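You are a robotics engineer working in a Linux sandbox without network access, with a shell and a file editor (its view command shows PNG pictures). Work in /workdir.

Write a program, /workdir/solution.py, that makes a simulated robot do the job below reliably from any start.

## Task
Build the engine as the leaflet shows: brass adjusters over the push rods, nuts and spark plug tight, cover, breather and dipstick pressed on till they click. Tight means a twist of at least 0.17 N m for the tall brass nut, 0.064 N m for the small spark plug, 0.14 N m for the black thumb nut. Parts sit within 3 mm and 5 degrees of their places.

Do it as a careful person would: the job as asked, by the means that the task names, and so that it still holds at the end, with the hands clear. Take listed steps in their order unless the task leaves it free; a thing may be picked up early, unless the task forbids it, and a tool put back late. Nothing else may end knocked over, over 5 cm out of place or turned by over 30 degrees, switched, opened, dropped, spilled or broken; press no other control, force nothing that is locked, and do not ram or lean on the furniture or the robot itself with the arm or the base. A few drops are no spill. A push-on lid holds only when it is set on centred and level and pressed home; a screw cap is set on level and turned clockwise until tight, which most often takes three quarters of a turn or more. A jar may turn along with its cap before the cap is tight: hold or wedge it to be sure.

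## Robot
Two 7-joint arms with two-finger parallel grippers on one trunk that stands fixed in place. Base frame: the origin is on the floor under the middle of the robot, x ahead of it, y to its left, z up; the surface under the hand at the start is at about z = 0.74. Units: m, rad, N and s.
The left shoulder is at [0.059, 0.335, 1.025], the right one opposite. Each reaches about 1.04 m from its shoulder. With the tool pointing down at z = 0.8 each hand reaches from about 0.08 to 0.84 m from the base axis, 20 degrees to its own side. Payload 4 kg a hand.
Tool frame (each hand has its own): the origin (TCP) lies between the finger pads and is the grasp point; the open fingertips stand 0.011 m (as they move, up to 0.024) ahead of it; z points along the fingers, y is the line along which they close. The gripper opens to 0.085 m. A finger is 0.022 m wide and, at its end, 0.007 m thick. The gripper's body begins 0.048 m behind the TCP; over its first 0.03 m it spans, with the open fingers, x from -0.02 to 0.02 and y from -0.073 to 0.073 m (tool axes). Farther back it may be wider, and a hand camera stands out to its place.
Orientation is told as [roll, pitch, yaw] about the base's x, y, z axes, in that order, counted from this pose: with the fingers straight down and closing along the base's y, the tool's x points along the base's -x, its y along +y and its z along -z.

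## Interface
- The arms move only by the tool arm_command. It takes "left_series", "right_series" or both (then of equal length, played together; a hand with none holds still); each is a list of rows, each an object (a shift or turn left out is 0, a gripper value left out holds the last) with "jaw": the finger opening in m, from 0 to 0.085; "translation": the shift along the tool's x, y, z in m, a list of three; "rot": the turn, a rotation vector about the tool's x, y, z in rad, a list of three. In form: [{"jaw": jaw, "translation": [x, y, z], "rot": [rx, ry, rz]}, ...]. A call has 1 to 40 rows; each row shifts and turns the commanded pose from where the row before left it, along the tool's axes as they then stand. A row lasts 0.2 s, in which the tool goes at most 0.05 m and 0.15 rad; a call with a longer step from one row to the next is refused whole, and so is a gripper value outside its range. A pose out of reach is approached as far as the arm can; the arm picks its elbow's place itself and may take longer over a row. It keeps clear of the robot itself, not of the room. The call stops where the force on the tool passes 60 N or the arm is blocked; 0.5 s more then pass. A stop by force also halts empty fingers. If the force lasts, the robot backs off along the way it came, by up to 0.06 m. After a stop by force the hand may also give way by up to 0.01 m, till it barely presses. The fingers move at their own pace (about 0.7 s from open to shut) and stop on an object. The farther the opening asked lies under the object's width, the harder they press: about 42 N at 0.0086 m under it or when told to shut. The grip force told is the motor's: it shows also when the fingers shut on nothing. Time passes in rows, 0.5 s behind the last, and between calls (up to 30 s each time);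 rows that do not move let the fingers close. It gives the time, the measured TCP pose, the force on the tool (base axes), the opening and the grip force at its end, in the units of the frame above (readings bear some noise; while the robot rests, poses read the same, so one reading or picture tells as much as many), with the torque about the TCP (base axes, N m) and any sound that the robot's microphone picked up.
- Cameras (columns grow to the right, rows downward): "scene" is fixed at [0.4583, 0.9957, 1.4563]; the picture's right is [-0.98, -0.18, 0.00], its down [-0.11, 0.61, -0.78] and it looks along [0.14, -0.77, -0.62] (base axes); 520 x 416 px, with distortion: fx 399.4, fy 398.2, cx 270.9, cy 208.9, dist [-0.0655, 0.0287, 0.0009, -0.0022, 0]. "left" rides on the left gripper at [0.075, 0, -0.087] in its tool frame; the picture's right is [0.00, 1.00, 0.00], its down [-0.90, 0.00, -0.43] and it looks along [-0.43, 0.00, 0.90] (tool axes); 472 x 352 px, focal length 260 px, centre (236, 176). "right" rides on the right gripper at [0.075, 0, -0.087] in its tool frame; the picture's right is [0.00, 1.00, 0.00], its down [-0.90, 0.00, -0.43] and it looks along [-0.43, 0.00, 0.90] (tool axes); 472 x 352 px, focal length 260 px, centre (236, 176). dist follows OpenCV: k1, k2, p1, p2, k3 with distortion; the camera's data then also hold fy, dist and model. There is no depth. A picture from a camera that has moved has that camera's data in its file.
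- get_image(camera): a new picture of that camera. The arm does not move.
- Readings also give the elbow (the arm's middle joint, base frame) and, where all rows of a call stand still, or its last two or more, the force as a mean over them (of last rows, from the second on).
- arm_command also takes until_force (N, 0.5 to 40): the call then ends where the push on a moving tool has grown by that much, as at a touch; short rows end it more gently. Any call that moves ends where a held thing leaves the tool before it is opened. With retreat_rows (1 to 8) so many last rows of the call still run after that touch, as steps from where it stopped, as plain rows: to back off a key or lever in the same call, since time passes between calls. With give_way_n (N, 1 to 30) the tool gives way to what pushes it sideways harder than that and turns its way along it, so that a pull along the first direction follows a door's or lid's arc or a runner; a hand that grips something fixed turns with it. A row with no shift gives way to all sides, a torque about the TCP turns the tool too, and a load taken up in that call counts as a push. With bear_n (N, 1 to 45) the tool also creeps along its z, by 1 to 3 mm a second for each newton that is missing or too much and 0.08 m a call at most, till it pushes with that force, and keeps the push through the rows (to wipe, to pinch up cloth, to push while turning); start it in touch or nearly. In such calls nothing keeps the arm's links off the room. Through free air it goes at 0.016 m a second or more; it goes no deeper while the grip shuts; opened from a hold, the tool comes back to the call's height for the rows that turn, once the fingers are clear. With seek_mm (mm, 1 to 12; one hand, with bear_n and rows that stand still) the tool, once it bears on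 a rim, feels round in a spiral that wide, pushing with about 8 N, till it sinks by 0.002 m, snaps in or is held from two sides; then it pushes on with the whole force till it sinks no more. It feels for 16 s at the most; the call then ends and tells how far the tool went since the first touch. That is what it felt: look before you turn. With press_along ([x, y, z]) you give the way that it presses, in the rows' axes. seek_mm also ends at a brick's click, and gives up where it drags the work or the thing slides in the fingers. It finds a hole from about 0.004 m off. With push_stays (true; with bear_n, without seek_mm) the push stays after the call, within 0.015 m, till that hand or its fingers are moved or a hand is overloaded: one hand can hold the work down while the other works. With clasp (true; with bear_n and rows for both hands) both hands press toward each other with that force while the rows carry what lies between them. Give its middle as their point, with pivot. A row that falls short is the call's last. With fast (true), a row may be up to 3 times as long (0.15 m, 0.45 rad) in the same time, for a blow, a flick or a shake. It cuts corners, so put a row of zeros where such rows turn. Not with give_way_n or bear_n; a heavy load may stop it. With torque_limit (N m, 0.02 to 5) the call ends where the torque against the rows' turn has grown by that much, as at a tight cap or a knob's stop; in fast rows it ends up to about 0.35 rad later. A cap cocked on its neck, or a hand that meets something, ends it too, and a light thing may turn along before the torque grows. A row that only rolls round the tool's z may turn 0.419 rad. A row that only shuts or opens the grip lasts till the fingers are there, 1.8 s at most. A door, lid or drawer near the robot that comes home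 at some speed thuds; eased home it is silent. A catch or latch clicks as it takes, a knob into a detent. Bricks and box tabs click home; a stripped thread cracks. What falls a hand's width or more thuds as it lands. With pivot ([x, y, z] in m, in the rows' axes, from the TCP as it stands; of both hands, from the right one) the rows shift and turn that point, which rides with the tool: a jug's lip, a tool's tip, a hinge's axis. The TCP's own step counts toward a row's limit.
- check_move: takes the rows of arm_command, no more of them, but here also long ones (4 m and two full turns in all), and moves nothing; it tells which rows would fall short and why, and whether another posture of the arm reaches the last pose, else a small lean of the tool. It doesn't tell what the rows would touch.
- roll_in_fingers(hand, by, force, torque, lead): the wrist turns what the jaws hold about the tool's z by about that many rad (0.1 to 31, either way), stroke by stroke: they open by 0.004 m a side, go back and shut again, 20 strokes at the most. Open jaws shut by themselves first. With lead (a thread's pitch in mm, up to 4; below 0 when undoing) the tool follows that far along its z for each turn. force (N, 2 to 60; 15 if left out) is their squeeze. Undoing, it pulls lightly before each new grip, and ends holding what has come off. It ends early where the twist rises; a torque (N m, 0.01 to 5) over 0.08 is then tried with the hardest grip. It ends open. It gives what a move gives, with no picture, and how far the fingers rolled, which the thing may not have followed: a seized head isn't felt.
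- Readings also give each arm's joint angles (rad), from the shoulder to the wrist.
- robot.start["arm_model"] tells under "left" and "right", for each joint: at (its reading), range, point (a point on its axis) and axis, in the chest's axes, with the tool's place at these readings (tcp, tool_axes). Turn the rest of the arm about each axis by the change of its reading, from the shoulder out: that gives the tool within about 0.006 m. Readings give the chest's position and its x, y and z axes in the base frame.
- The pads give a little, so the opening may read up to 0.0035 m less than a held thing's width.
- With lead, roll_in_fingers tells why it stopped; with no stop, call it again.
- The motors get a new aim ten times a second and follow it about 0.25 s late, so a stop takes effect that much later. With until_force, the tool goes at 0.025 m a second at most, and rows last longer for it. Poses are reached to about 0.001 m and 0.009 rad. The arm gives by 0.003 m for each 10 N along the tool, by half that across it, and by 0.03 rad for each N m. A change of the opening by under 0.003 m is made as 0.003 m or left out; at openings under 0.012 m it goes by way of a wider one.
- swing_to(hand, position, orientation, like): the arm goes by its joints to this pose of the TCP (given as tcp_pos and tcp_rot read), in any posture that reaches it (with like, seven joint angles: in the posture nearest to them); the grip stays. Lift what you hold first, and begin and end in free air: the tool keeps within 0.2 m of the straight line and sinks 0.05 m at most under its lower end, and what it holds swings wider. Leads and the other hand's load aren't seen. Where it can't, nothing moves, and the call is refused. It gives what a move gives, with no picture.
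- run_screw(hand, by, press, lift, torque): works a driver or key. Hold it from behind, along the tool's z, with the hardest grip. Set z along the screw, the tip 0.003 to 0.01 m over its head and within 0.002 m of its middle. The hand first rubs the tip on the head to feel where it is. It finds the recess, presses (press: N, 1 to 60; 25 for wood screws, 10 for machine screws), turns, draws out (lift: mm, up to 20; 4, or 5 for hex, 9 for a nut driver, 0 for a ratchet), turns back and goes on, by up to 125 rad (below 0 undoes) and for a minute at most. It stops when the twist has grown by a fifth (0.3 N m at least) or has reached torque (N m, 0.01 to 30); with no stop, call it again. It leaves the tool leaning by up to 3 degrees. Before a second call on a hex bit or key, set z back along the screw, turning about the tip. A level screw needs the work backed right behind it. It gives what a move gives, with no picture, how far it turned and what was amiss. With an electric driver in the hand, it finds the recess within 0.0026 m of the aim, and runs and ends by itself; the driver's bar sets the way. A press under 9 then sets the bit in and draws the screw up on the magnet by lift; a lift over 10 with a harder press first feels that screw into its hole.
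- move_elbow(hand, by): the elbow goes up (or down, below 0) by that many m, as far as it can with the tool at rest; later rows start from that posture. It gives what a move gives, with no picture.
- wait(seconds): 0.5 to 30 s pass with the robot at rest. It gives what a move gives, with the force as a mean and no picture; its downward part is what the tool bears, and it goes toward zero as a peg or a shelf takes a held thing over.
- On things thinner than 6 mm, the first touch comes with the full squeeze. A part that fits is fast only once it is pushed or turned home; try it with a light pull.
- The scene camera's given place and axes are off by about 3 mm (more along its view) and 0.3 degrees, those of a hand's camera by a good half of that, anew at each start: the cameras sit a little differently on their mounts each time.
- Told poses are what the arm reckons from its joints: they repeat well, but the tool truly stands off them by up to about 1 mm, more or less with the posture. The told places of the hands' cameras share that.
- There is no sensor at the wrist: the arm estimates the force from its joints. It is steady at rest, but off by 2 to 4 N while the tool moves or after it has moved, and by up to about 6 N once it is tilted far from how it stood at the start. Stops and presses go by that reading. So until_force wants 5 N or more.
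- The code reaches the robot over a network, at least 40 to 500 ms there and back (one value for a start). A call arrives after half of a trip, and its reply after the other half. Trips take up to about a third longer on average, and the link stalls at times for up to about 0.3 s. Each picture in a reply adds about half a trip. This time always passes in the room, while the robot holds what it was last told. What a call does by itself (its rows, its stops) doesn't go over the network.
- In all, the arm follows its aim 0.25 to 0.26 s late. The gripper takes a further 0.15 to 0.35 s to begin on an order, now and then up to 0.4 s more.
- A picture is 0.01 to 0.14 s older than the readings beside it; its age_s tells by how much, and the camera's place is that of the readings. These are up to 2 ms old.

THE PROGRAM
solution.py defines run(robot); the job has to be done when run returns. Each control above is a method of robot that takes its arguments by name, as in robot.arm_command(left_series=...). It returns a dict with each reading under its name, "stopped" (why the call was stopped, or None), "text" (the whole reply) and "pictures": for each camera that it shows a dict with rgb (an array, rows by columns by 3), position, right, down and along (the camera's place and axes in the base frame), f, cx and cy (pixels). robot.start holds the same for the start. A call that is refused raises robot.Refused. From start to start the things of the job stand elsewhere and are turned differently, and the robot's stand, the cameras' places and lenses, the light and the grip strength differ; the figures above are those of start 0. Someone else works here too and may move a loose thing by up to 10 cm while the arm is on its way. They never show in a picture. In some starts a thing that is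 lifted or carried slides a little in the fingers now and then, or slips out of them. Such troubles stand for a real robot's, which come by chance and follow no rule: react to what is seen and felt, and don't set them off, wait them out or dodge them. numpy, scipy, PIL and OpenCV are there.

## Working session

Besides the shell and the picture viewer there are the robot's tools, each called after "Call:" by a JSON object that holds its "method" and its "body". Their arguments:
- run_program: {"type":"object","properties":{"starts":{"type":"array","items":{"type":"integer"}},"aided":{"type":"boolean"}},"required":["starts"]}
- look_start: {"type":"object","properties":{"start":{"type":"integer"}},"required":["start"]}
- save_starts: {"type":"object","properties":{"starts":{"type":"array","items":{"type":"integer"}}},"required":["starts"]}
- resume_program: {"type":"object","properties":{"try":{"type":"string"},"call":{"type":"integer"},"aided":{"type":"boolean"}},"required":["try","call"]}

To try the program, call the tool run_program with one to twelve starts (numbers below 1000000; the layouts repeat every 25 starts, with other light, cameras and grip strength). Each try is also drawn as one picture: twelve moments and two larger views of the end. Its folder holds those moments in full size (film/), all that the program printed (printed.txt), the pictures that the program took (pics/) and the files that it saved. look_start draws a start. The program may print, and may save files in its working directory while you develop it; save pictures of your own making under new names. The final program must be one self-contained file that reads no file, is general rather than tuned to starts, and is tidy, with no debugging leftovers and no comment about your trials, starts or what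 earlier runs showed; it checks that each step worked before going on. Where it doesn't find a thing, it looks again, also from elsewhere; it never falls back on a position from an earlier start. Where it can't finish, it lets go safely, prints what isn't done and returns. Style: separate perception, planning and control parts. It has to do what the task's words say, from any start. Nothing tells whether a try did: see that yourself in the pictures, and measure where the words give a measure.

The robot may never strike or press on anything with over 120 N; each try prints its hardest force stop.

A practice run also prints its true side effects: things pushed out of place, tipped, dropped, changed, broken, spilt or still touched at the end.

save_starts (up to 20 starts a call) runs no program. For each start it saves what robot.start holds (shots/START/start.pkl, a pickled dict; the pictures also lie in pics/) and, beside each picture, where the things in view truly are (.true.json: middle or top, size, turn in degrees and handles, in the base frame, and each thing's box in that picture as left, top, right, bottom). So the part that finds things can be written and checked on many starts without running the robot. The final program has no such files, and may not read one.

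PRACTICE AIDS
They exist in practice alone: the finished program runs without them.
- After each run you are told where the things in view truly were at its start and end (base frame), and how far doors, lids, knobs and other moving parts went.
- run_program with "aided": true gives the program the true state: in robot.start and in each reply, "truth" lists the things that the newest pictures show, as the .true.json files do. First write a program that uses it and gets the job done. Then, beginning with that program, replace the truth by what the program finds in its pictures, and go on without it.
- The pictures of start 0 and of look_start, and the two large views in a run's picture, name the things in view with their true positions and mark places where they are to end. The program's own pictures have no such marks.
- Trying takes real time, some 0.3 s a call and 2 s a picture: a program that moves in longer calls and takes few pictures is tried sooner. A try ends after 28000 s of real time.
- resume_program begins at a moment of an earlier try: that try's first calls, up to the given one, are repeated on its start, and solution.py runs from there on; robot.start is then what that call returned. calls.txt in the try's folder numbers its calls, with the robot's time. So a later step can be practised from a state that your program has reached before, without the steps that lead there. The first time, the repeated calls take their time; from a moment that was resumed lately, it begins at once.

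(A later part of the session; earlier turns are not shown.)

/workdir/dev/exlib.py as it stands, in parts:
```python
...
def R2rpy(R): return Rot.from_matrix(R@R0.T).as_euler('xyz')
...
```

Call:
{"method": "run_program", "body": {"starts": [0], "aided": true}}

```text
start 0: the program ran to its end; ended at 43 s after 36 calls; force stops 0; side effects: none; picture: runs/003_start0/film.png
truly, at the start (base frame, m): cam follower middle [0.645, -0.145, 0.754], turned 8.0 degrees; push rod middle [0.7, -0.241, 0.791], turned -90.0 degrees; push rod middle [0.7, -0.283, 0.791], turned -90.0 degrees; yellow base gasket middle [0.696, 0.338, 0.753], turned -87.0 degrees; cylinder barrel middle [0.387, 0.252, 0.768], turned 81.0 degrees; copper head gasket middle [0.702, 0.474, 0.753], turned -94.0 degrees; finned cylinder head middle [0.385, 0.512, 0.774], turned 133.0 degrees; rocker assembly middle [0.574, -0.331, 0.756], turned -54.0 degrees; tall brass nut middle [0.588, -0.218, 0.751], turned 94.0 degrees; tall brass nut middle [0.744, -0.042, 0.751], turned -145.0 degrees; tall brass nut middle [0.636, -0.405, 0.751], turned -138.0 degrees; tall brass nut middle [0.738, 0.092, 0.751], turned -175.0 degrees; small spark plug middle [0.7, -0.199, 0.78], turned -90.0 degrees; black thumb nut middle [0.715, 0.002, 0.747], turned -7.0 degrees; red rocker cover middle [0.836, -0.054, 0.762], turned 60.0 degrees; blue breather middle [0.414, -0.179, 0.754], turned -19.0 degrees
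truly, at the end (base frame, m): cam follower middle [0.645, -0.145, 0.754], turned 8.0 degrees; push rod middle [0.7, -0.241, 0.791], turned -90.0 degrees; cam follower middle [0.632, -0.007, 0.76], turned -44.0 degrees; push rod middle [0.7, -0.283, 0.791], turned -90.0 degrees; yellow base gasket middle [0.696, 0.338, 0.753], turned -87.0 degrees; cylinder barrel middle [0.387, 0.252, 0.768], turned 81.0 degrees; copper head gasket middle [0.702, 0.474, 0.753], turned -94.0 degrees; finned cylinder head middle [0.385, 0.512, 0.774], turned 133.0 degrees; rocker assembly middle [0.574, -0.331, 0.756], turned -54.0 degrees; tall brass nut middle [0.588, -0.218, 0.751], turned 94.0 degrees; tall brass nut middle [0.744, -0.042, 0.751], turned -145.0 degrees; tall brass nut middle [0.636, -0.405, 0.751], turned -138.0 degrees; tall brass nut middle [0.738, 0.092, 0.751], turned -175.0 degrees; small spark plug middle [0.7, -0.199, 0.78], turned -90.0 degrees; black thumb nut middle [0.715, 0.002, 0.747], turned -7.0 degrees; red rocker cover middle [0.836, -0.054, 0.762], turned 60.0 degrees
04 0.004] F [ 0.8  1.2 -0.4] w 0.0851 q [2.496, -1.4, 1.62, 1.41, 1.792, 1.087, 2.389] t 20.6 None []
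left go [0.7881 0.2077 0.8459] err mm [-3.9 -2.4  1.5] rot [ 0.001  0.002 -0.001] F [0.9 0.7 0.4] w 0.0851 q [2.717, -1.375, 1.651, 1.429, 1.862, 1.159, 2.142] t 22.3 None []
left go [0.5  0.3  1.05] err mm [-3.8 -1.8  1.4] rot [ 0.    -0.009  0.003] F [ 1.1  0.2 -0.3] w 0.0851 q [2.41, -0.925, 1.33, 1.499, 0.93, 1.799, 2.213] t 25.0 None []
left go [0.45 0.4  1.1 ] err mm [-3.5 -1.8  1.4] rot [-0.002 -0.005  0.003] F [1.6 0.1 0. ] w 0.0851 q [2.07, -0.812, 1.248, 1.499, 0.801, 1.848, 2.466] t 26.5 None []
right go [0.5903 0.095  0.9692] err mm [-49.5 -81.2  57.7] rot [ 0.015 -0.155 -0.005] F [-0.6  0.9  1. ] w 0.0851 q [0.482, 1.038, -0.407, 0.291, 0.162, 2.056, 2.468] t 28.8 None []
right go [0.5274 0.095  0.9687] err mm [-47.6 -81.3  46.9] rot [ 0.014 -0.159 -0.004] F [0.8 1.1 1.2] w 0.0851 q [0.51, 0.524, -0.389, 1.311, 0.319, 1.237, 2.208] t 31.6 None []
right go [0.4625 0.095  0.9338] err mm [-41.  -79.8  37.8] rot [ 0.013 -0.153 -0.004] F [ 1.4 -0.1  0.9] w 0.0851 q [1.147, 0.351, 0.044, 1.939, 0.934, 0.744, 1.349] t 33.6 None []
right go [0.521  0.0274 0.9492] err mm [-44.3 -80.1  46.6] rot [ 0.013 -0.162 -0.003] F [2.3 1.5 0.1] w 0.0851 q [-0.319, 0.48, -1.183, 1.852, 0.674, 0.707, 3.06] t 36.8 None []
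right go [ 0.56   -0.0025  0.9338] err mm [-54.6 -72.6  54.9] rot [-0.021 -0.144 -0.157] F [0.2 1.7 0.2] w 0.0851 q [-0.251, 1.539, -2.327, 1.794, 1.569, 1.806, 3.063] t 40.0 None []
right go [0.56   0.0624 0.9687] err mm [-52.5 -88.4  45.3] rot [ 0.109 -0.151 -0.153] F [-0.6  1.1 -0.2] w 0.0851 q [0.073, 1.306, -2.126, 1.381, 1.559, 2.049, 3.063] t 41.8 None []
t: 43.2
left_tcp_pos: [0.4461, 0.3976, 1.1011]
left_tcp_rot: [0.0, -0.004, 0.001]
left_contact_force: [0.4, -0.5, 1.7]
left_mean force: [0.38, -0.4, 1.63]
left_wrist_torque: [0.06, 0.01, 0.0]
left_grip_width: 0.0851
left_grasp_force: 0.1
left_joint angles: [2.072, -0.812, 1.248, 1.501, 0.801, 1.848, 2.464]
left_elbow: [0.2131, 0.5889, 1.319]
right_tcp_pos: [0.508, -0.0267, 1.0135]
right_tcp_rot: [-0.143, -0.122, 1.426]
right_contact_force: [-0.6, 1.1, -0.1]
right_mean force: [-0.65, 1.01, -0.12]
right_wrist_torque: [-0.03, -0.11, -0.09]
right_grip_width: 0.0851
right_grasp_force: 0.0
right_joint angles: [0.072, 1.307, -2.128, 1.384, 1.559, 2.049, 3.063]
right_elbow: [0.4649, -0.3161, 1.14]
chest position: [0.0, -0.0001, 1.0247]
chest axes: [[1.0, 0.0, 0.0], [0.0, 1.0, 0.0], [0.0, 0.0, 1.0]]
```

```bash
cd /workdir; cat runs/003_start0/printed.txt | cut -c1-260 | head -60; ls runs/003_start0 runs/003_start0/pics; head -20 runs/003_start0/calls.txt | cut -c1-300
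```

```text
[{'name': 'cam follower', 'centre': [0.645, -0.145, 0.754], 'size': [0.012, 0.012, 0.028], 'yaw': 8.0, 'tilt': 0, 'foot_top_z': [0.74, 0.768]}, {'name': 'push rod', 'centre': [0.7, -0.241, 0.791], 'size': [0.006, 0.006, 0.092], 'yaw': -90.0, 'tilt': 0, 'foot_t
left go [0.5 0.3 1.1] err mm [-0.2 -0.7  0. ] rot [-0.001  0.002 -0.003] F [-1.   0.3  1.5] w 0.0851 q [0.857, -0.141, 0.721, 1.958, 0.145, 0.691, 3.058] t 3.0 None []
t: 3.0
left_tcp_pos: [0.4998, 0.2993, 1.1]
left_tcp_rot: [-0.002, -0.6, -0.112]
left_contact_force: [-1.0, 0.3, 1.5]
left_wrist_torque: [0.01, 0.03, 0.16]
left_grip_width: 0.0851
left_grasp_force: 0.0
left_joint angles: [0.857, -0.141, 0.721, 1.958, 0.145, 0.691, 3.058]
left_elbow: [0.0291, 0.3759, 1.4418]
right_tcp_pos: [0.4279, -0.1689, 1.1534]
right_tcp_rot: [0.0, -0.002, 0.0]
right_contact_force: [0.0, -0.2, -0.2]
right_wrist_torque: [0.02, -0.02, -0.02]
right_grip_width: 0.0851
right_grasp_force: 0.0
right_joint angles: [-0.016, 0.26, -0.595, 1.26, 0.145, 1.663, 2.592]
right_elbow: [0.1641, -0.3381, 1.432]
left joints allow a turn about the tool's z of: [0.873, -6.283]
chest position: [0.0, -0.0001, 1.0247]
chest axes: [[1.0, 0.0, 0.0], [0.0, 1.0, 0.0], [0.0, 0.0, 1.0]]
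left go [0.6836 0.35   1.0189] err mm [-0.2 -0.9 -1.3] rot [-0.001  0.007 -0.003] F [-0.9 -1.7  0.3] w 0.0851 q [2.384, -0.578, 2.15, 1.63, 0.719, 0.642, 2.78] t 5.7 None []
left go [0.8862 0.4584 0.9671] err mm [-3.9 -0.9  0.8] rot [-0.001  0.002  0.001] F [-0.7 -0.7 -0.1] w 0.0851 q [2.592, -1.319, 1.461, 0.705, 1.529, 1.234, 3.068] t 8.6 None []
left go [0.8719 0.3292 0.9671] err mm [-3.4  0.1  1.5] rot [ 0.     0.003 -0.   ] F [-0.9 -0.1 -0.2] w 0.0851 q [2.69, -1.274, 1.538, 0.915, 1.578, 1.218, 2.744] t 10.8 None []
left go [0.8576 0.2    0.9671] err mm [-3.8 -1.3  2.6] rot [ 0.     0.002 -0.002] F [-1.2 -1.5 -0.5] w 0.0851 q [2.883, -1.25, 1.583, 0.944, 1.642, 1.251, 2.52] t 12.5 None []
left go [0.8229 0.2038 0.9065] err mm [-2.9 -1.7  1.3] rot [ 0.     0.003 -0.   ] F [ 0.3 -0.7  0.5] w 0.0851 q [2.784, -1.295, 1.634, 1.216, 1.717, 1.178, 2.318] t 14.6 None []
left go [0.8372 0.3331 0.9065] err mm [-3.8 -1.4  1.2] rot [-0.001  0.003 -0.001] F [-0.2  2.3 -0.4] w 0.0851 q [2.574, -1.33, 1.576, 1.197, 1.662, 1.14, 2.557] t 16.3 None []
left go [0.8515 0.4623 0.9065] err mm [-4.  -2.1  1.2] rot [-0.004  0.004 -0.003] F [0.1 1.6 0.6] w 0.0851 q [2.443, -1.381, 1.51, 1.025, 1.576, 1.136, 2.892] t 17.8 None []
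left go [0.8167 0.4661 0.8459] err mm [-3.7 -2.6  1.9] rot [-0.    -0.002 -0.   ] F [-0.5  1.8  1. ] w 0.0851 q [2.337, -1.442, 1.574, 1.258, 1.672, 1.042, 2.74] t 19.1 None []
left go [0.8024 0.3369 0.8459] err mm [-3.8 -2.4  0.5] rot [0.003 0.004 0.004] F [ 0.8  1.2 -0.4] w 0.0851 q [2.496, -1.4, 1.62, 1.41, 1.792, 1.087, 2.389] t 20.6 None []
left go [0.7881 0.2077 0.8459] err mm [-3.9 -2.4  1.5] rot [ 0.001  0.002 -0.001] F [0.9 0.7 0.4] w 0.0851 q [2.717, -1.375, 1.651, 1.429, 1.862, 1.159, 2.142] t 22.3 None []
left go [0.5  0.3  1.05] err mm [-3.8 -1.8  1.4] rot [ 0.    -0.009  0.003] F [ 1.1  0.2 -0.3] w 0.0851 q [2.41, -0.925, 1.33, 1.499, 0.93, 1.799, 2.213] t 25.0 None []
left go [0.45 0.4  1.1 ] err mm [-3.5 -1.8  1.4] rot [-0.002 -0.005  0.003] F [1.6 0.1 0. ] w 0.0851 q [2.07, -0.812, 1.248, 1.499, 0.801, 1.848, 2.466] t 26.5 None []
right go [0.5903 0.095  0.9692] err mm [-49.5 -81.2  57.7] rot [ 0.015 -0.155 -0.005] F [-0.6  0.9  1. ] w 0.0851 q [0.482, 1.038, -0.407, 0.291, 0.162, 2.056, 2.468] t 28.8 None []
right go [0.5274 0.095  0.9687] err mm [-47.6 -81.3  46.9] rot [ 0.014 -0.159 -0.004] F [0.8 1.1 1.2] w 0.0851 q [0.51, 0.524, -0.389, 1.311, 0.319, 1.237, 2.208] t 31.6 None []
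right go [0.4625 0.095  0.9338] err mm [-41.  -79.8  37.8] rot [ 0.013 -0.153 -0.004] F [ 1.4 -0.1  0.9] w 0.0851 q [1.147, 0.351, 0.044, 1.939, 0.934, 0.744, 1.349] t 33.6 None []
right go [0.521  0.0274 0.9492] err mm [-44.3 -80.1  46.6] rot [ 0.013 -0.162 -0.003] F [2.3 1.5 0.1] w 0.0851 q [-0.319, 0.48, -1.183, 1.852, 0.674, 0.707, 3.06] t 36.8 None []
right go [ 0.56   -0.0025  0.9338] err mm [-54.6 -72.6  54.9] rot [-0.021 -0.144 -0.157] F [0.2 1.7 0.2] w 0.0851 q [-0.251, 1.539, -2.327, 1.794, 1.569, 1.806, 3.063] t 40.0 None []
right go [0.56   0.0624 0.9687] err mm [-52.5 -88.4  45.3] rot [ 0.109 -0.151 -0.153] F [-0.6  1.1 -0.2] w 0.0851 q [0.073, 1.306, -2.126, 1.381, 1.559, 2.049, 3.063] t 41.8 None []
t: 43.2
left_tcp_pos: [0.4461, 0.3976, 1.1011]
left_tcp_rot: [0.0, -0.004, 0.001]
left_contact_force: [0.4, -0.5, 1.7]
left_mean force: [0.38, -0.4, 1.63]
left_wrist_torque: [0.06, 0.01, 0.0]
left_grip_width: 0.0851
left_grasp_force: 0.1
left_joint angles: [2.072, -0.812, 1.248, 1.501, 0.801, 1.848, 2.464]
left_elbow: [0.2131, 0.5889, 1.319]
right_tcp_pos: [0.508, -0.0267, 1.0135]
right_tcp_rot: [-0.143, -0.122, 1.426]
right_contact_force: [-0.6, 1.1, -0.1]
right_mean force: [-0.65, 1.01, -0.12]
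right_wrist_torque: [-0.03, -0.11, -0.09]
right_grip_width: 0.0851
right_grasp_force: 0.0
right_joint angles: [0.072, 1.307, -2.128, 1.384, 1.559, 2.049, 3.063]
right_elbow: [0.4649, -0.3161, 1.14]
chest position: [0.0, -0.0001, 1.0247]
runs/003_start0:
calls.txt
eng_0.pkl
eng_1.pkl
eng_2.pkl
eng_3.pkl
eng_4.pkl
eng_5.pkl
film
film.png
leaf_0_0.pkl
leaf_0_1.pkl
leaf_0_2.pkl
leaf_1_0.pkl
leaf_1_1.pkl
leaf_1_2.pkl
leaf_2_0.pkl
leaf_2_1.pkl
leaf_2_2.pkl
leaf_all.pkl
pics
printed.txt
solution.py

runs/003_start0/pics:
000_left.json
000_left.png
000_right.json
000_right.png
000_scene.json
000_scene.png
004_left.json
004_left.png
006_left.json
006_left.png
009_left.json
009_left.png
011_left.json
011_left.png
013_left.json
013_left.png
016_left.json
016_left.png
018_left.json
018_left.png
020_left.json
020_left.png
022_left.json
022_left.png
025_left.json
025_left.png
030_right.json
030_right.png
032_right.json
032_right.png
034_right.json
034_right.png
037_right.json
037_right.png
039_right.json
039_right.png
042_right.json
042_right.png
1 3.0 s arm_command
2 5.7 s arm_command
3 5.8 s get_image
4 8.6 s arm_command
5 8.7 s get_image
6 10.8 s arm_command
7 11.0 s get_image
8 12.5 s arm_command
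9 12.7 s get_image
10 14.6 s arm_command
11 14.8 s get_image
12 16.3 s arm_command
13 16.5 s get_image
14 17.8 s arm_command
15 18.0 s get_image
16 19.1 s arm_command
17 19.3 s get_image
18 20.6 s arm_command
19 20.8 s get_image
20 22.3 s arm_command
```

View /workdir/runs/003_start0/film.png

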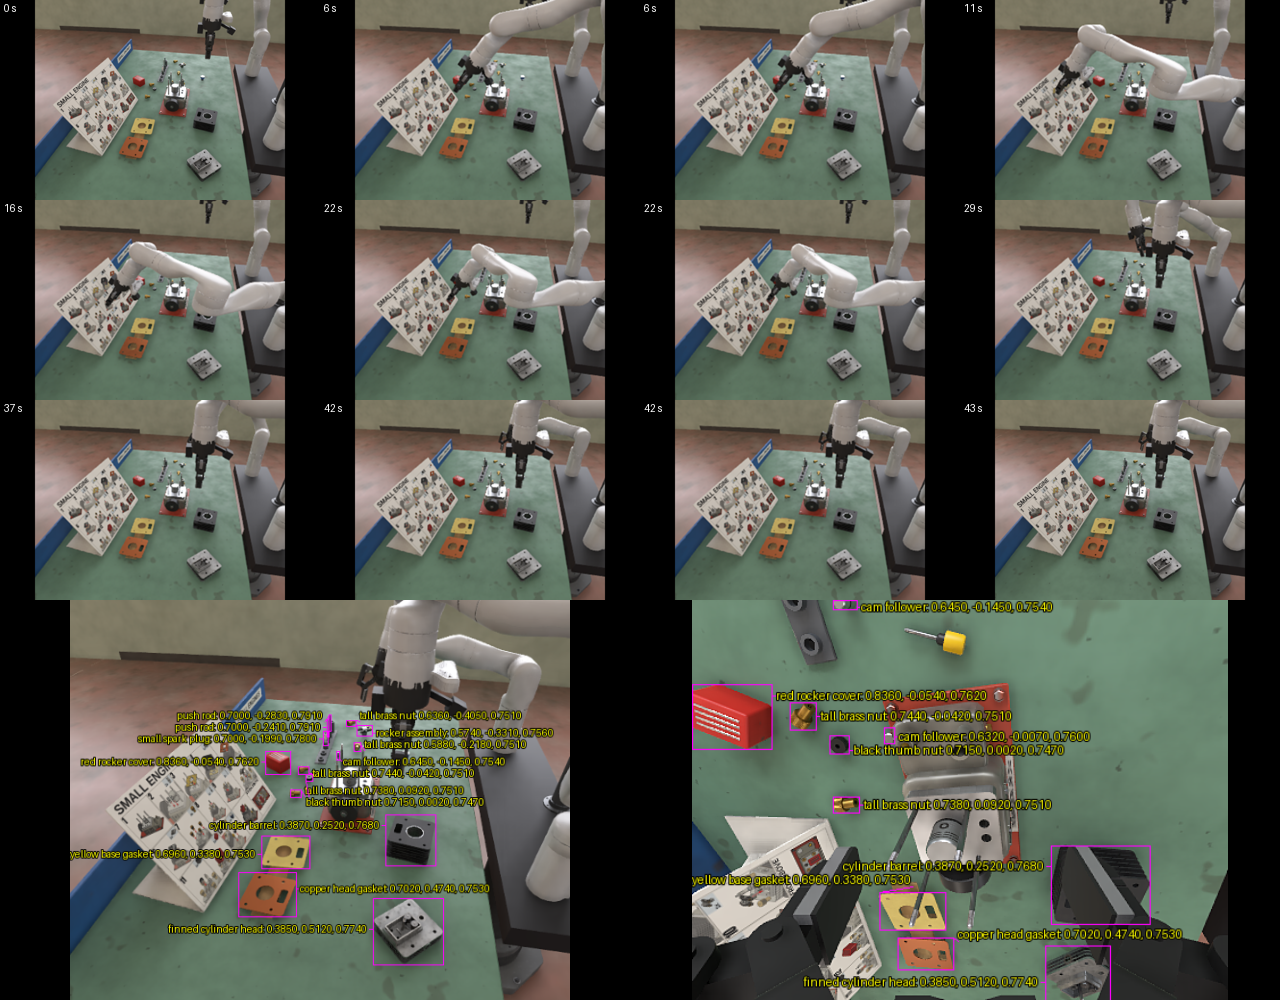

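```bash
cd /workdir; cat > dev/vis.py <<'E'
import pickle,numpy as np,cv2,json,glob,os
from PIL import Image
def load(f):
    d=pickle.load(open(f,'rb')); return d['pic'] if 'pic' in d else d
def loadpng(f):
    p={k:(np.array(v) if isinstance(v,list) else v) for k,v in json.load(open(f[:-4]+'.json')).items()}
    p['rgb']=np.array(Image.open(f).convert('RGB')); return p
def proj(p,P):
    d=np.asarray(P,float)-p['position']; z=d@p['along']
    return np.stack([p['cx']+p['f']*(d@p['right'])/z,p['cy']+p['f']*(d@p['down'])/z],-1)
def ray(p,u,v):
    return p['right']*(u-p['cx'])/p['f']+p['down']*(v-p['cy'])/p['f']+p['along']
def onz(p,u,v,z):
    d=ray(p,u,v); return p['position']+d*(z-p['position'][2])/d[2]
def sheet(ims,cols,scale=1,out='/tmp/s.png',interp=cv2.INTER_CUBIC,labels=None):
    ims=[cv2.resize(i,None,fx=scale,fy=scale,interpolation=interp) if scale!=1 else i.copy() for i in ims]
    h=max(i.shape[0] for i in ims); w=max(i.shape[1] for i in ims); rows=(len(ims)+cols-1)//cols
    W=np.zeros((h*rows,w*cols,3),np.uint8)
    for k,i in enumerate(ims):
        if i.ndim==2: i=np.dstack([i]*3)
        i=np.ascontiguousarray(i)
        if labels: cv2.putText(i,str(labels[k]),(3,14),0,.45,(255,255,0),1,cv2.LINE_AA)
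        W[k//cols*h:k//cols*h+i.shape[0],k%cols*w:k%cols*w+i.shape[1]]=i
    Image.fromarray(W).save(out)
E
cat > /tmp/a.py <<'E'
import sys; sys.path.insert(0,'/workdir/dev')
from vis import *
r='runs/003_start0/'
sheet([load(r+'leaf_all.pkl')['rgb']],1,2.5,'/tmp/s0.png')
sheet([load(r+f'leaf_0_{i}.pkl')['rgb'][:280,40:440] for i in range(3)]+[load(r+f'leaf_1_{i}.pkl')['rgb'][:280,40:440] for i in (2,)],2,2.2,'/tmp/s1.png')
E
python3 /tmp/a.py
```

```text
(no output)
```

View /tmp/s0.png

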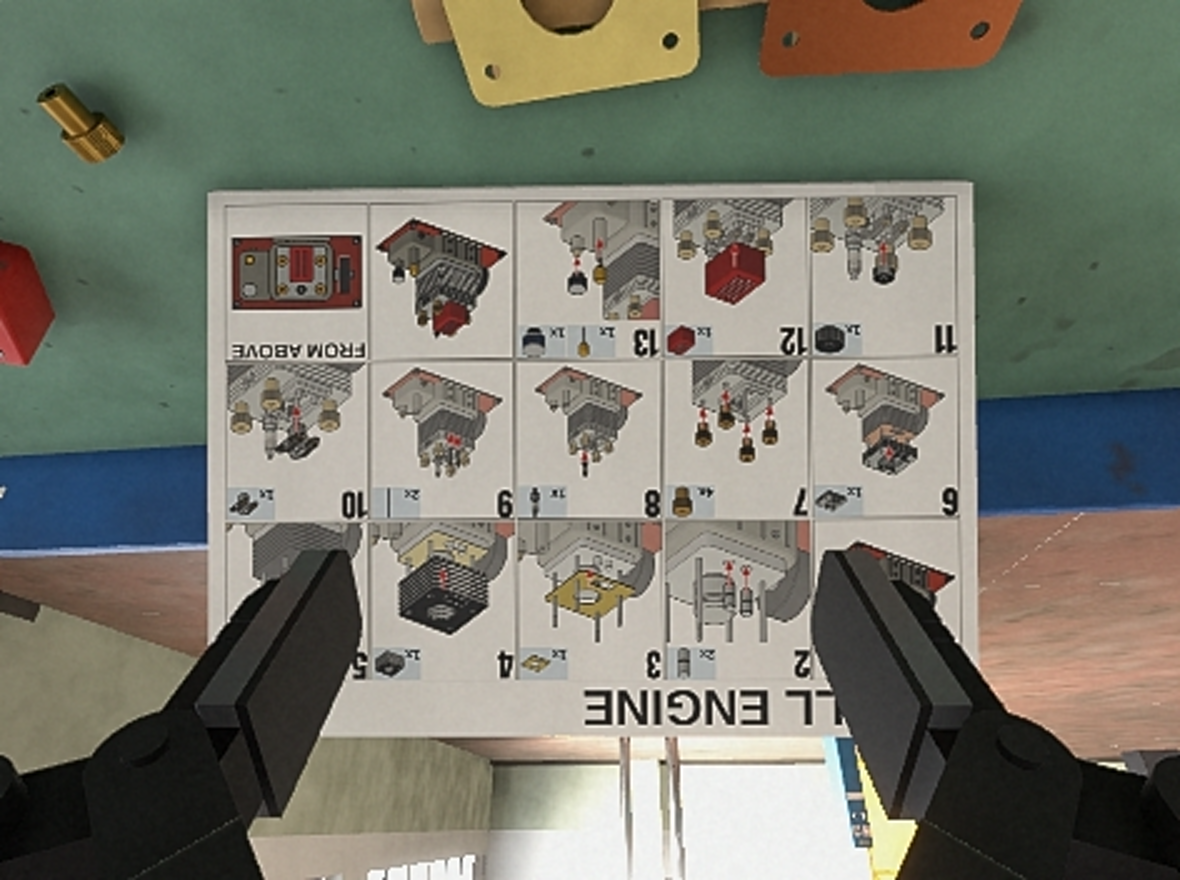

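View /tmp/s1.png

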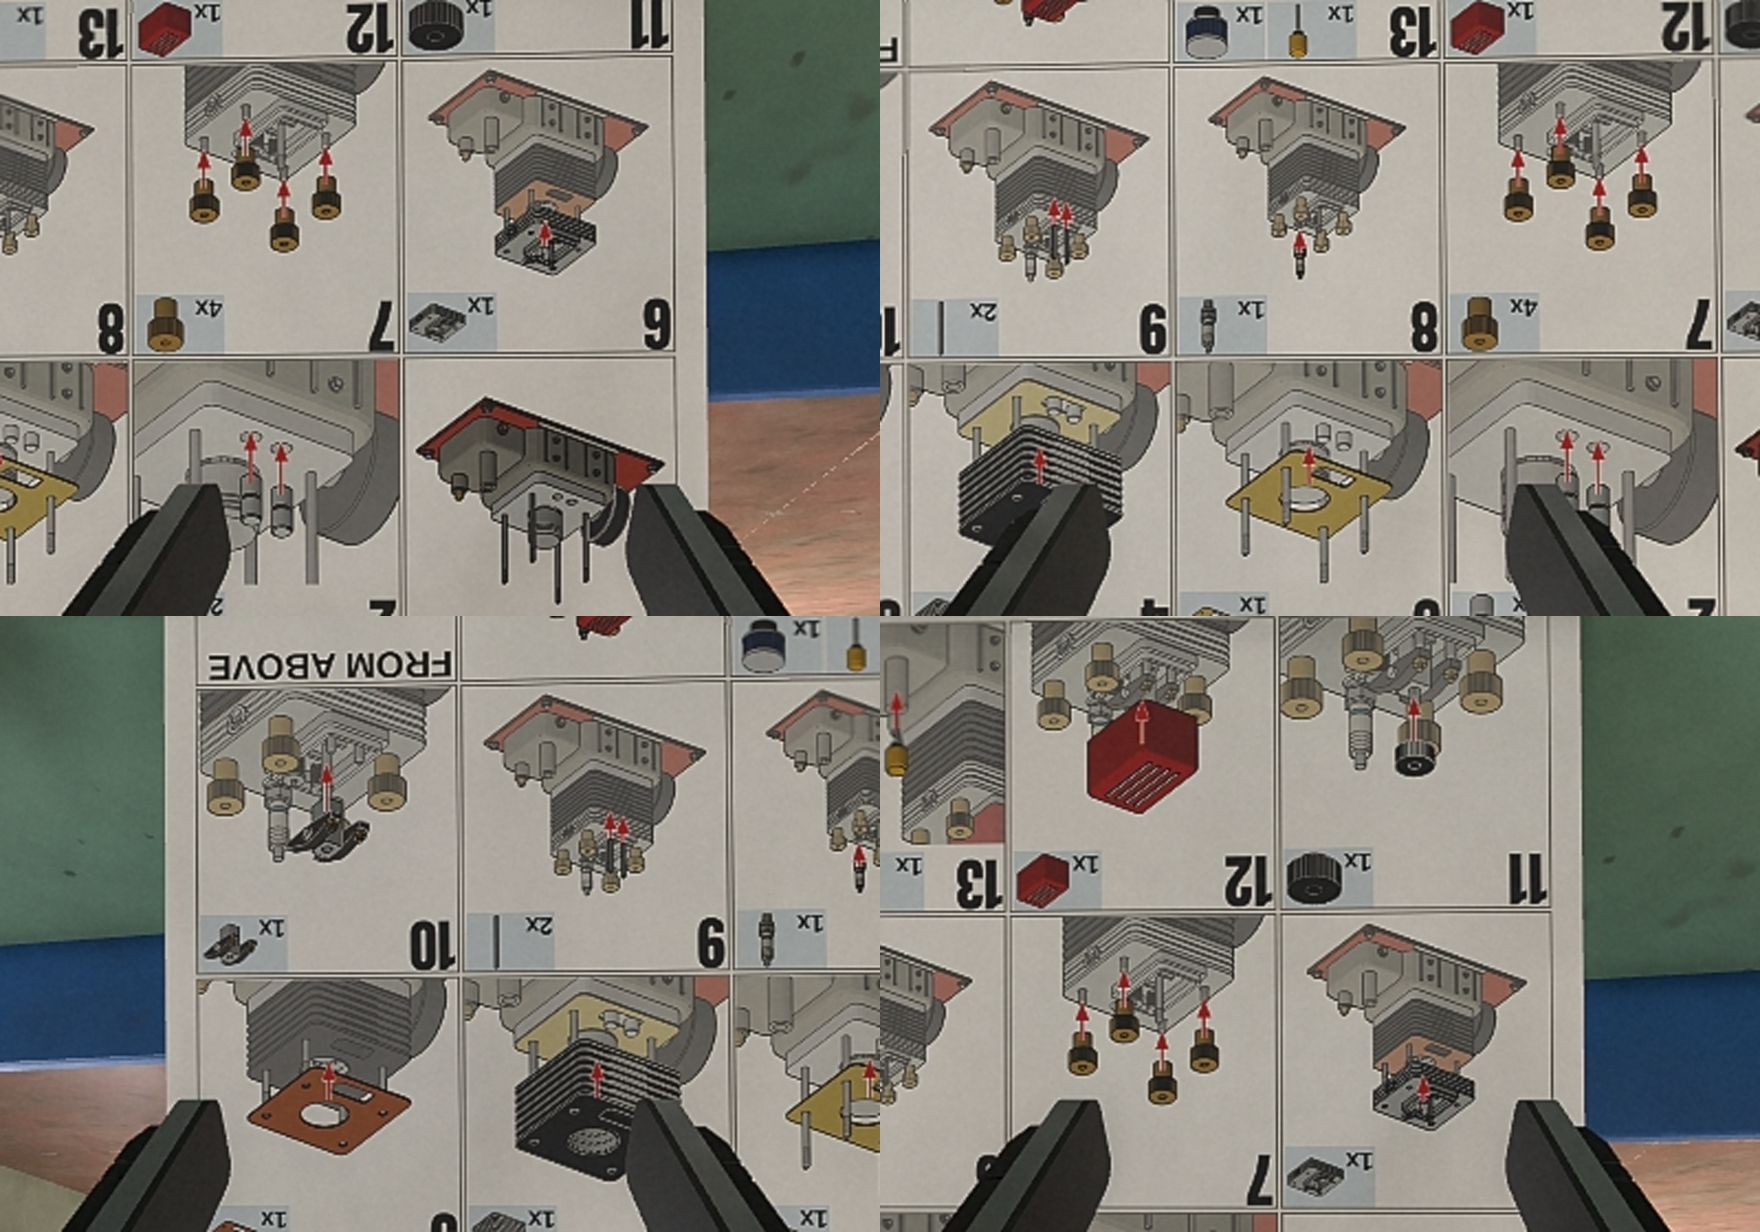

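```bash
cd /workdir; cat > /tmp/a.py <<'E'
import sys; sys.path.insert(0,'/workdir/dev')
from vis import *
r='runs/003_start0/'
sheet([load(r+f'leaf_1_0.pkl')['rgb'][:250,40:440][::-1,::-1],load(r+f'leaf_1_1.pkl')['rgb'][:250,40:440][::-1,::-1]],1,3.6,'/tmp/s1.png')
sheet([load(r+f'eng_{i}.pkl')['rgb'] for i in range(6)],3,1.3,'/tmp/s2.png')
E
python3 /tmp/a.py
```

```text
(no output)
```

View /tmp/s1.png

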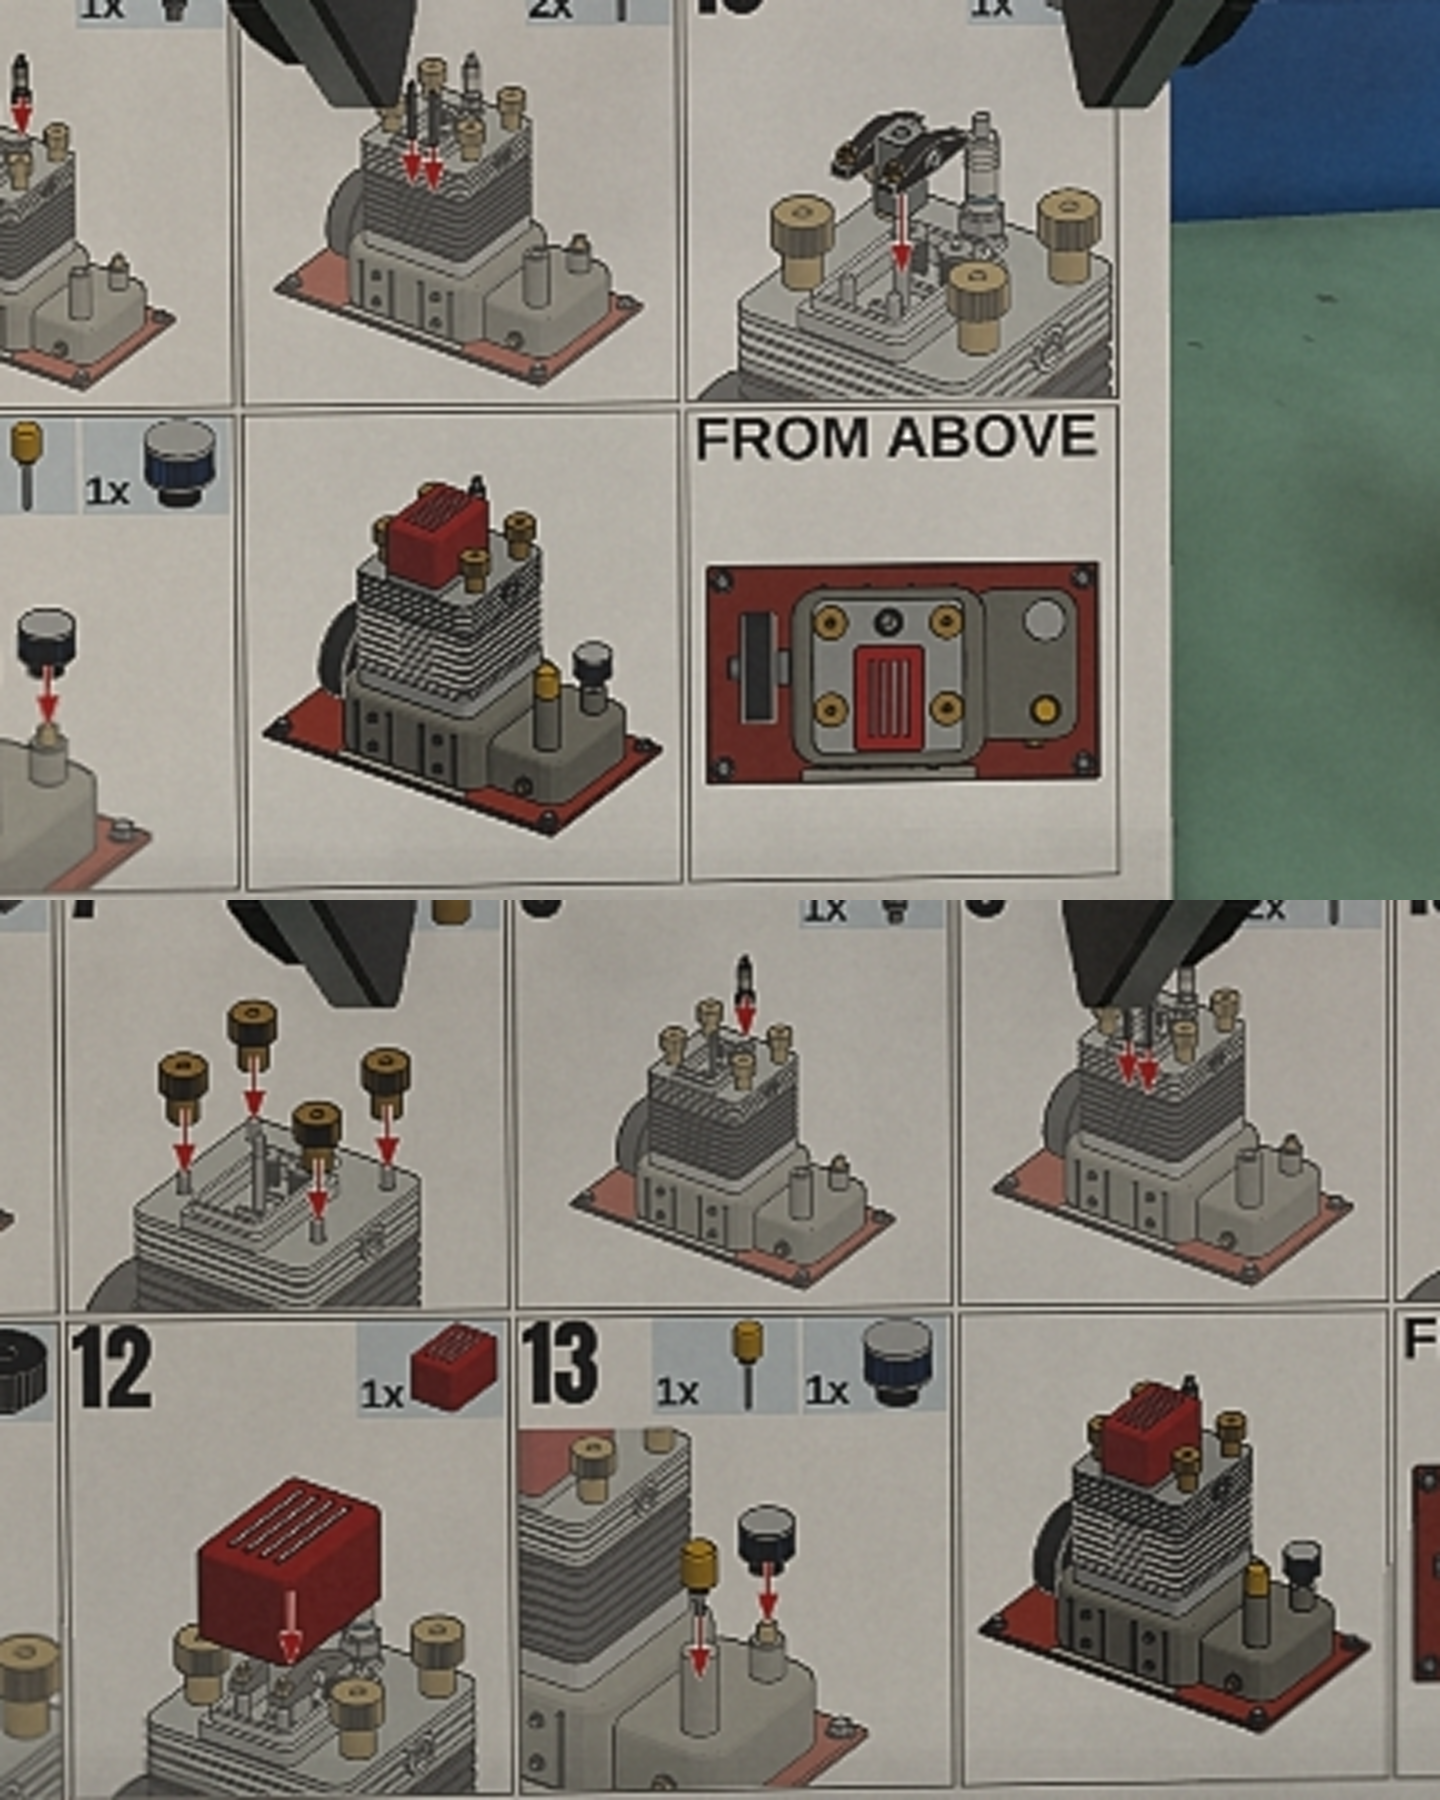

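View /tmp/s2.png

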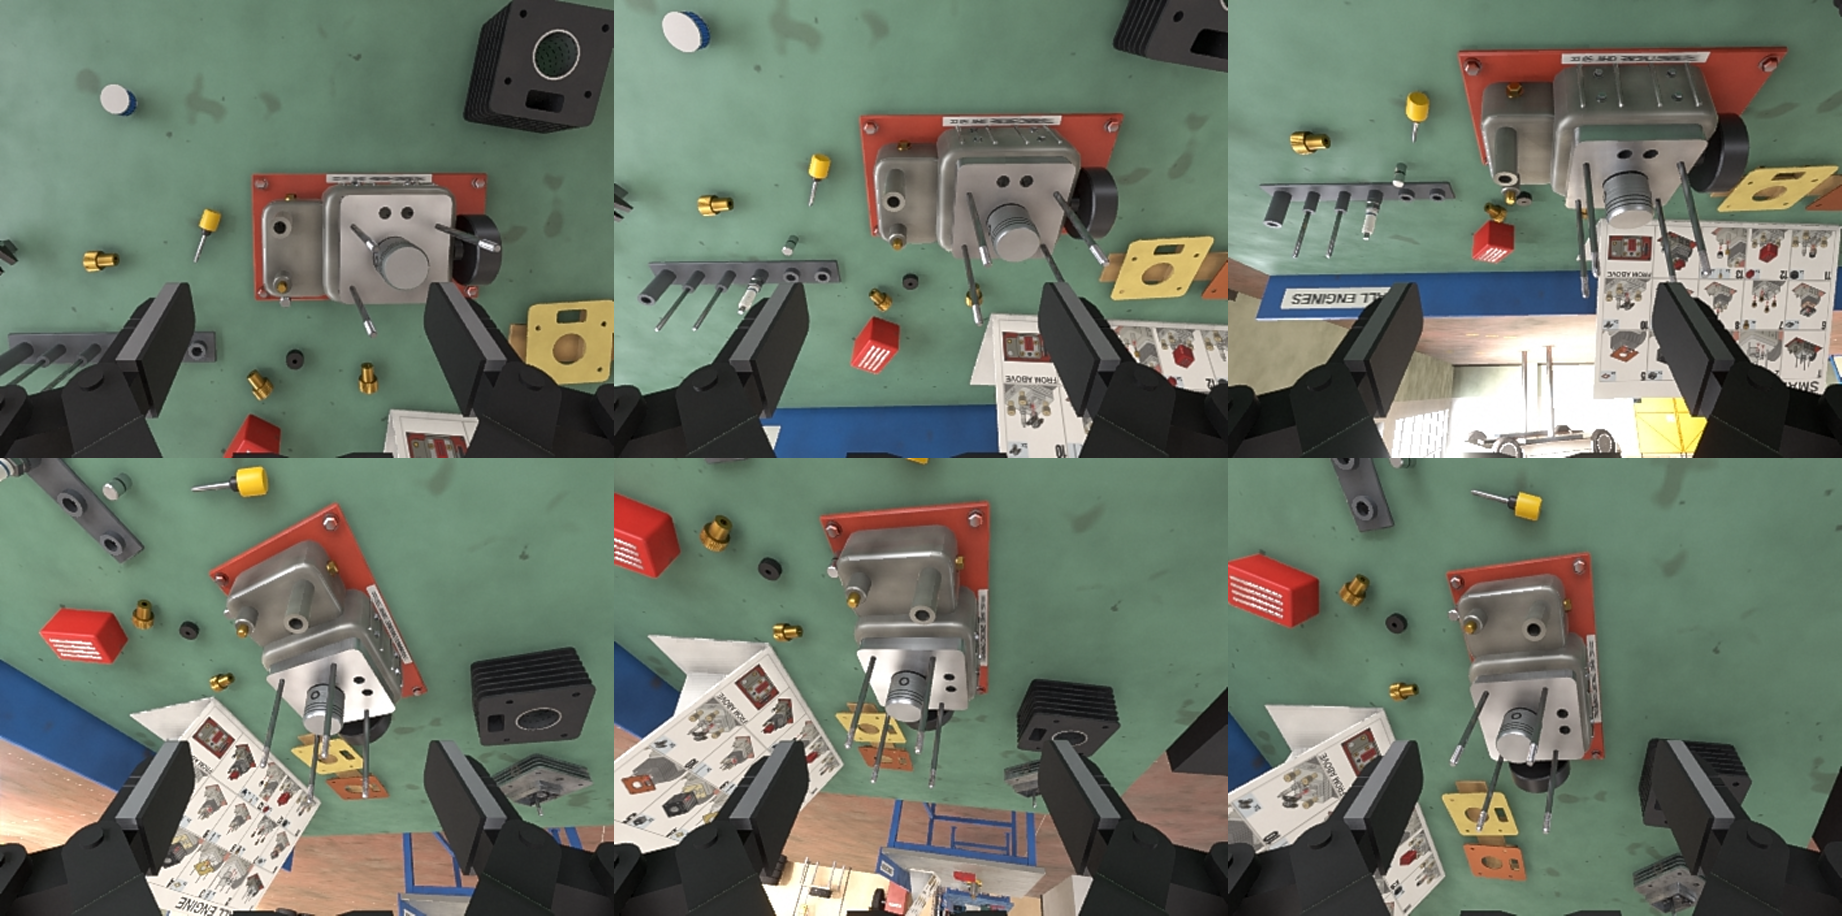

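```bash
cd /workdir; cat >> dev/vis.py <<'E'
def tri(obs):
    A=np.zeros((3,3));b=np.zeros(3)
    for p,(u,v) in obs:
        d=ray(p,u,v); d=d/np.linalg.norm(d); M=np.eye(3)-np.outer(d,d); A+=M; b+=M@p['position']
    P=np.linalg.solve(A,b)
    return P,[np.round(proj(p,P)-uv,1) for p,uv in obs]
def ortho(p,c,z,half,res=.0005,grid=None):
    n=int(round(2*half/res)); a=(np.arange(n)+.5)*res-half
    X,Y=np.meshgrid(c[0]-a,c[1]-a,indexing='ij')
    uv=proj(p,np.stack([X,Y,np.full_like(X,z)],-1)).astype(np.float32)
    im=cv2.remap(p['rgb'],uv[...,0],uv[...,1],cv2.INTER_CUBIC)
    if grid:
        for k in np.arange(-np.floor(half/grid),np.floor(half/grid)+1):
            i=int(round((half+k*grid)/res-.5))
            if 0<=i<n:
                im[i,::3]=(0,255,255) if k else (255,0,255); im[::3,i]=(0,255,255) if k else (255,0,255)
    return im
E
cat > /tmp/a.py <<'E'
import sys; sys.path.insert(0,'/workdir/dev')
from vis import *
r='runs/003_start0/'
P=[load(r+f'eng_{i}.pkl') for i in range(6)]
def o(i,x,y): return (P[i],((x-i%3*614)/1.3,(y-i//3*458)/1.3))
print('hole R',tri([o(0,385,213),o(1,1003,182),o(2,1624,154),o(4,950,677),o(5,1563,713)]))
print('hole L',tri([o(0,407,213),o(1,1026,182),o(2,1650,154),o(4,951,689),o(5,1565,730)]))
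print('tube',tri([o(0,280,228),o(1,892,202),o(2,1505,178),o(4,922,614),o(5,1534,629)]))
print('nipple',tri([o(0,282,288),o(1,897,244),o(4,852,602),o(5,1470,628)]))
print('piston',tri([o(0,406,268),o(1,1014,242),o(4,904,712),o(5,1516,746)]))
print('stud nl',tri([o(0,498,246),o(1,1103,264),o(4,932,786),o(5,1547,831)]))
print('stud fr',tri([o(0,371,333),o(1,978,321),o(4,849,747),o(5,1453,763)]))
print('plate',[onz(P[0],*o(0,*xy)[1],.746).round(4) for xy in [(253,175),(486,174),(255,301)]])
E
python3 /tmp/a.py
cat >> dev/exlib.py <<'E'
def fk(model,q):
    R=np.eye(3); t=np.zeros(3); pts=[]; ax=[]
    for a,p,q0,qi in zip(model['axis'],model['point'],model['at'],q):
        a=np.array(a)/np.linalg.norm(a); p=np.array(p)
        pts.append(R@p+t); ax.append(R@a)
        Ri=Rot.from_rotvec(a*(qi-q0)).as_matrix()
        t=R@(p-Ri@p)+t; R=R@Ri
    ch=np.array([0,0,1.0247])
    return R@np.array(model['tcp'])+t+ch, R@np.array(model['tool_axes']).T, np.array(pts)+ch, np.array(ax)
E
cat > /tmp/b.py <<'E'
import sys; sys.path.insert(0,'/workdir/dev')
from exlib import *
s=pickle.load(open('shots/0/start.pkl','rb'))
print(s['arm_model'].keys(), s['arm_model']['right'])
for side,q in [('left',[2.072, -0.812, 1.248, 1.501, 0.801, 1.848, 2.464]),('right',[0.072, 1.307, -2.128, 1.384, 1.559, 2.049, 3.063]),('left',[0]*7),('right',[0]*7)]:
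    p,R,pts,ax=fk(s['arm_model'][side],q); print(p.round(4),R2rpy(R).round(3),'\n',pts.round(3),'\n',ax.round(2))
E
python3 /tmp/b.py
```

```text
hole R (array([0.52626785, 0.08992924, 0.82131123]), [array([-0.6, -1.3]), array([-0.4, -1.3]), array([ 0.1, -0.4]), array([-1.2,  0.5]), array([-1.2,  0.9])])
hole L (array([0.5265617 , 0.11057565, 0.82159257]), [array([-0.4, -1.1]), array([-0.1, -1.2]), array([-0.1, -0.3]), array([-0.8,  0.5]), array([-1.1,  0.5])])
tube (array([ 0.53782181, -0.00660265,  0.83484969]), [array([-0.8, -1.2]), array([ 0.6, -1.1]), array([-0.5, -0.4]), array([-1.2,  0.7]), array([-1.5,  0.7])])
nipple (array([ 0.59935747, -0.00611147,  0.81626368]), [array([-0.2, -1.2]), array([0.2, 0.1]), array([-0.1, -0.5]), array([-1.1,  0.6])])
piston (array([0.56854724, 0.09938906, 0.85713774]), [array([-1.5, -1.7]), array([1.3, 0.8]), array([-0.3, -0.7]), array([-0.6,  0.8])])
stud nl (array([0.5384419 , 0.13943038, 0.91770863]), [array([-2.2, -0.8]), array([ 1.3, -2.4]), array([-0.8,  0.9]), array([-1.3,  0.7])])
stud fr (array([0.59733834, 0.06005929, 0.91752669]), [array([ 0.1, -1.4]), array([0. , 0.1]), array([-0.9, -0.1]), array([-0.1,  0.3])])
plate [array([ 0.4925, -0.0408,  0.746 ]), array([0.4921, 0.2231, 0.746 ]), array([ 0.6407, -0.0425,  0.746 ])]
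dict_keys(['left', 'right']) {'at': [-0.01501, 0.26023, -0.59533, 1.25926, 0.14573, 1.66435, 2.59077], 'range': [[-3.05433, 3.05433], [-2.19911, 2.19911], [-3.05433, 3.05433], [0.03491, 2.53073], [-3.05433, 3.05433], [-2.04204, 2.04204], [-3.05433, 3.05433]], 'point': [[0.06, -0.33, -0.1284], [0.0599, -0.3354, 0.0], [0.1139, -0.3426, 0.2033], [0.1647, -0.338, 0.4075], [0.3381, -0.2241, 0.4279], [0.4279, -0.1687, 0.4378], [0.4278, -0.1686, 0.2704]], 'axis': [[0.0, 0.0, 1.0], [0.015, 0.9999, 0.0], [-0.2572, 0.0039, -0.9663], [-0.5295, 0.836, 0.1443], [-0.8483, -0.5212, -0.0935], [-0.5234, 0.8521, -0.0004], [-0.0003, 0.0003, 1.0]], 'slides': [False, False, False, False, False, False, False], 'tcp': [0.4279, -0.1687, 0.1283], 'tool_axes': [[-1.0, 0.0, -0.0003], [0.0, 1.0, -0.0003], [0.0003, -0.0003, -1.0]]}
[0.4463 0.3973 1.1008] [-0.001 -0.005  0.002] 
 [[0.06  0.33  0.896]
 [0.065 0.327 1.025]
 [0.144 0.458 1.169]
 [0.213 0.589 1.319]
 [0.366 0.462 1.381]
 [0.445 0.398 1.41 ]
 [0.446 0.397 1.243]] 
 [[ 0.    0.   -1.  ]
 [ 0.88 -0.48  0.  ]
 [ 0.35  0.64  0.69]
 [ 0.59  0.42 -0.69]
 [ 0.75 -0.6   0.28]
 [ 0.63  0.78  0.  ]
 [ 0.   -0.   -1.  ]]
[ 0.5075 -0.0262  1.0138] [-0.144 -0.122  1.428] 
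 [[ 0.06  -0.33   0.896]
 [ 0.06  -0.335  1.025]
 [ 0.263 -0.327  1.08 ]
 [ 0.465 -0.316  1.14 ]
 [ 0.46  -0.145  1.26 ]
 [ 0.458 -0.057  1.318]
 [ 0.485 -0.04   1.153]] 
 [[ 0.    0.    1.  ]
 [-0.07  1.    0.  ]
 [-0.96 -0.07 -0.26]
 [-0.18 -0.54  0.82]
 [ 0.02 -0.83 -0.55]
 [-0.99  0.08 -0.15]
 [-0.16 -0.1   0.98]]
[0.06   0.3286 2.0693] [-3.141 -0.     0.   ] 
 [[0.06  0.33  0.896]
 [0.06  0.335 1.025]
 [0.06  0.342 1.235]
 [0.06  0.335 1.445]
 [0.06  0.329 1.654]
 [0.06  0.329 1.76 ]
 [0.06  0.329 1.927]] 
 [[ 0.  0. -1.]
 [-0.  1.  0.]
 [-0. -0.  1.]
 [-0.  1.  0.]
 [-0. -0.  1.]
 [-0.  1.  0.]
 [-0. -0.  1.]]
[ 0.0601 -0.3286  2.0693] [-3.142 -0.    -0.   ] 
 [[ 0.06  -0.33   0.896]
 [ 0.06  -0.335  1.025]
 [ 0.06  -0.342  1.235]
 [ 0.06  -0.335  1.445]
 [ 0.06  -0.329  1.654]
 [ 0.06  -0.329  1.76 ]
 [ 0.06  -0.329  1.927]] 
 [[ 0.  0.  1.]
 [-0.  1.  0.]
 [ 0.  0. -1.]
 [-0.  1.  0.]
 [ 0. -0. -1.]
 [ 0.  1.  0.]
 [ 0.  0. -1.]]
```

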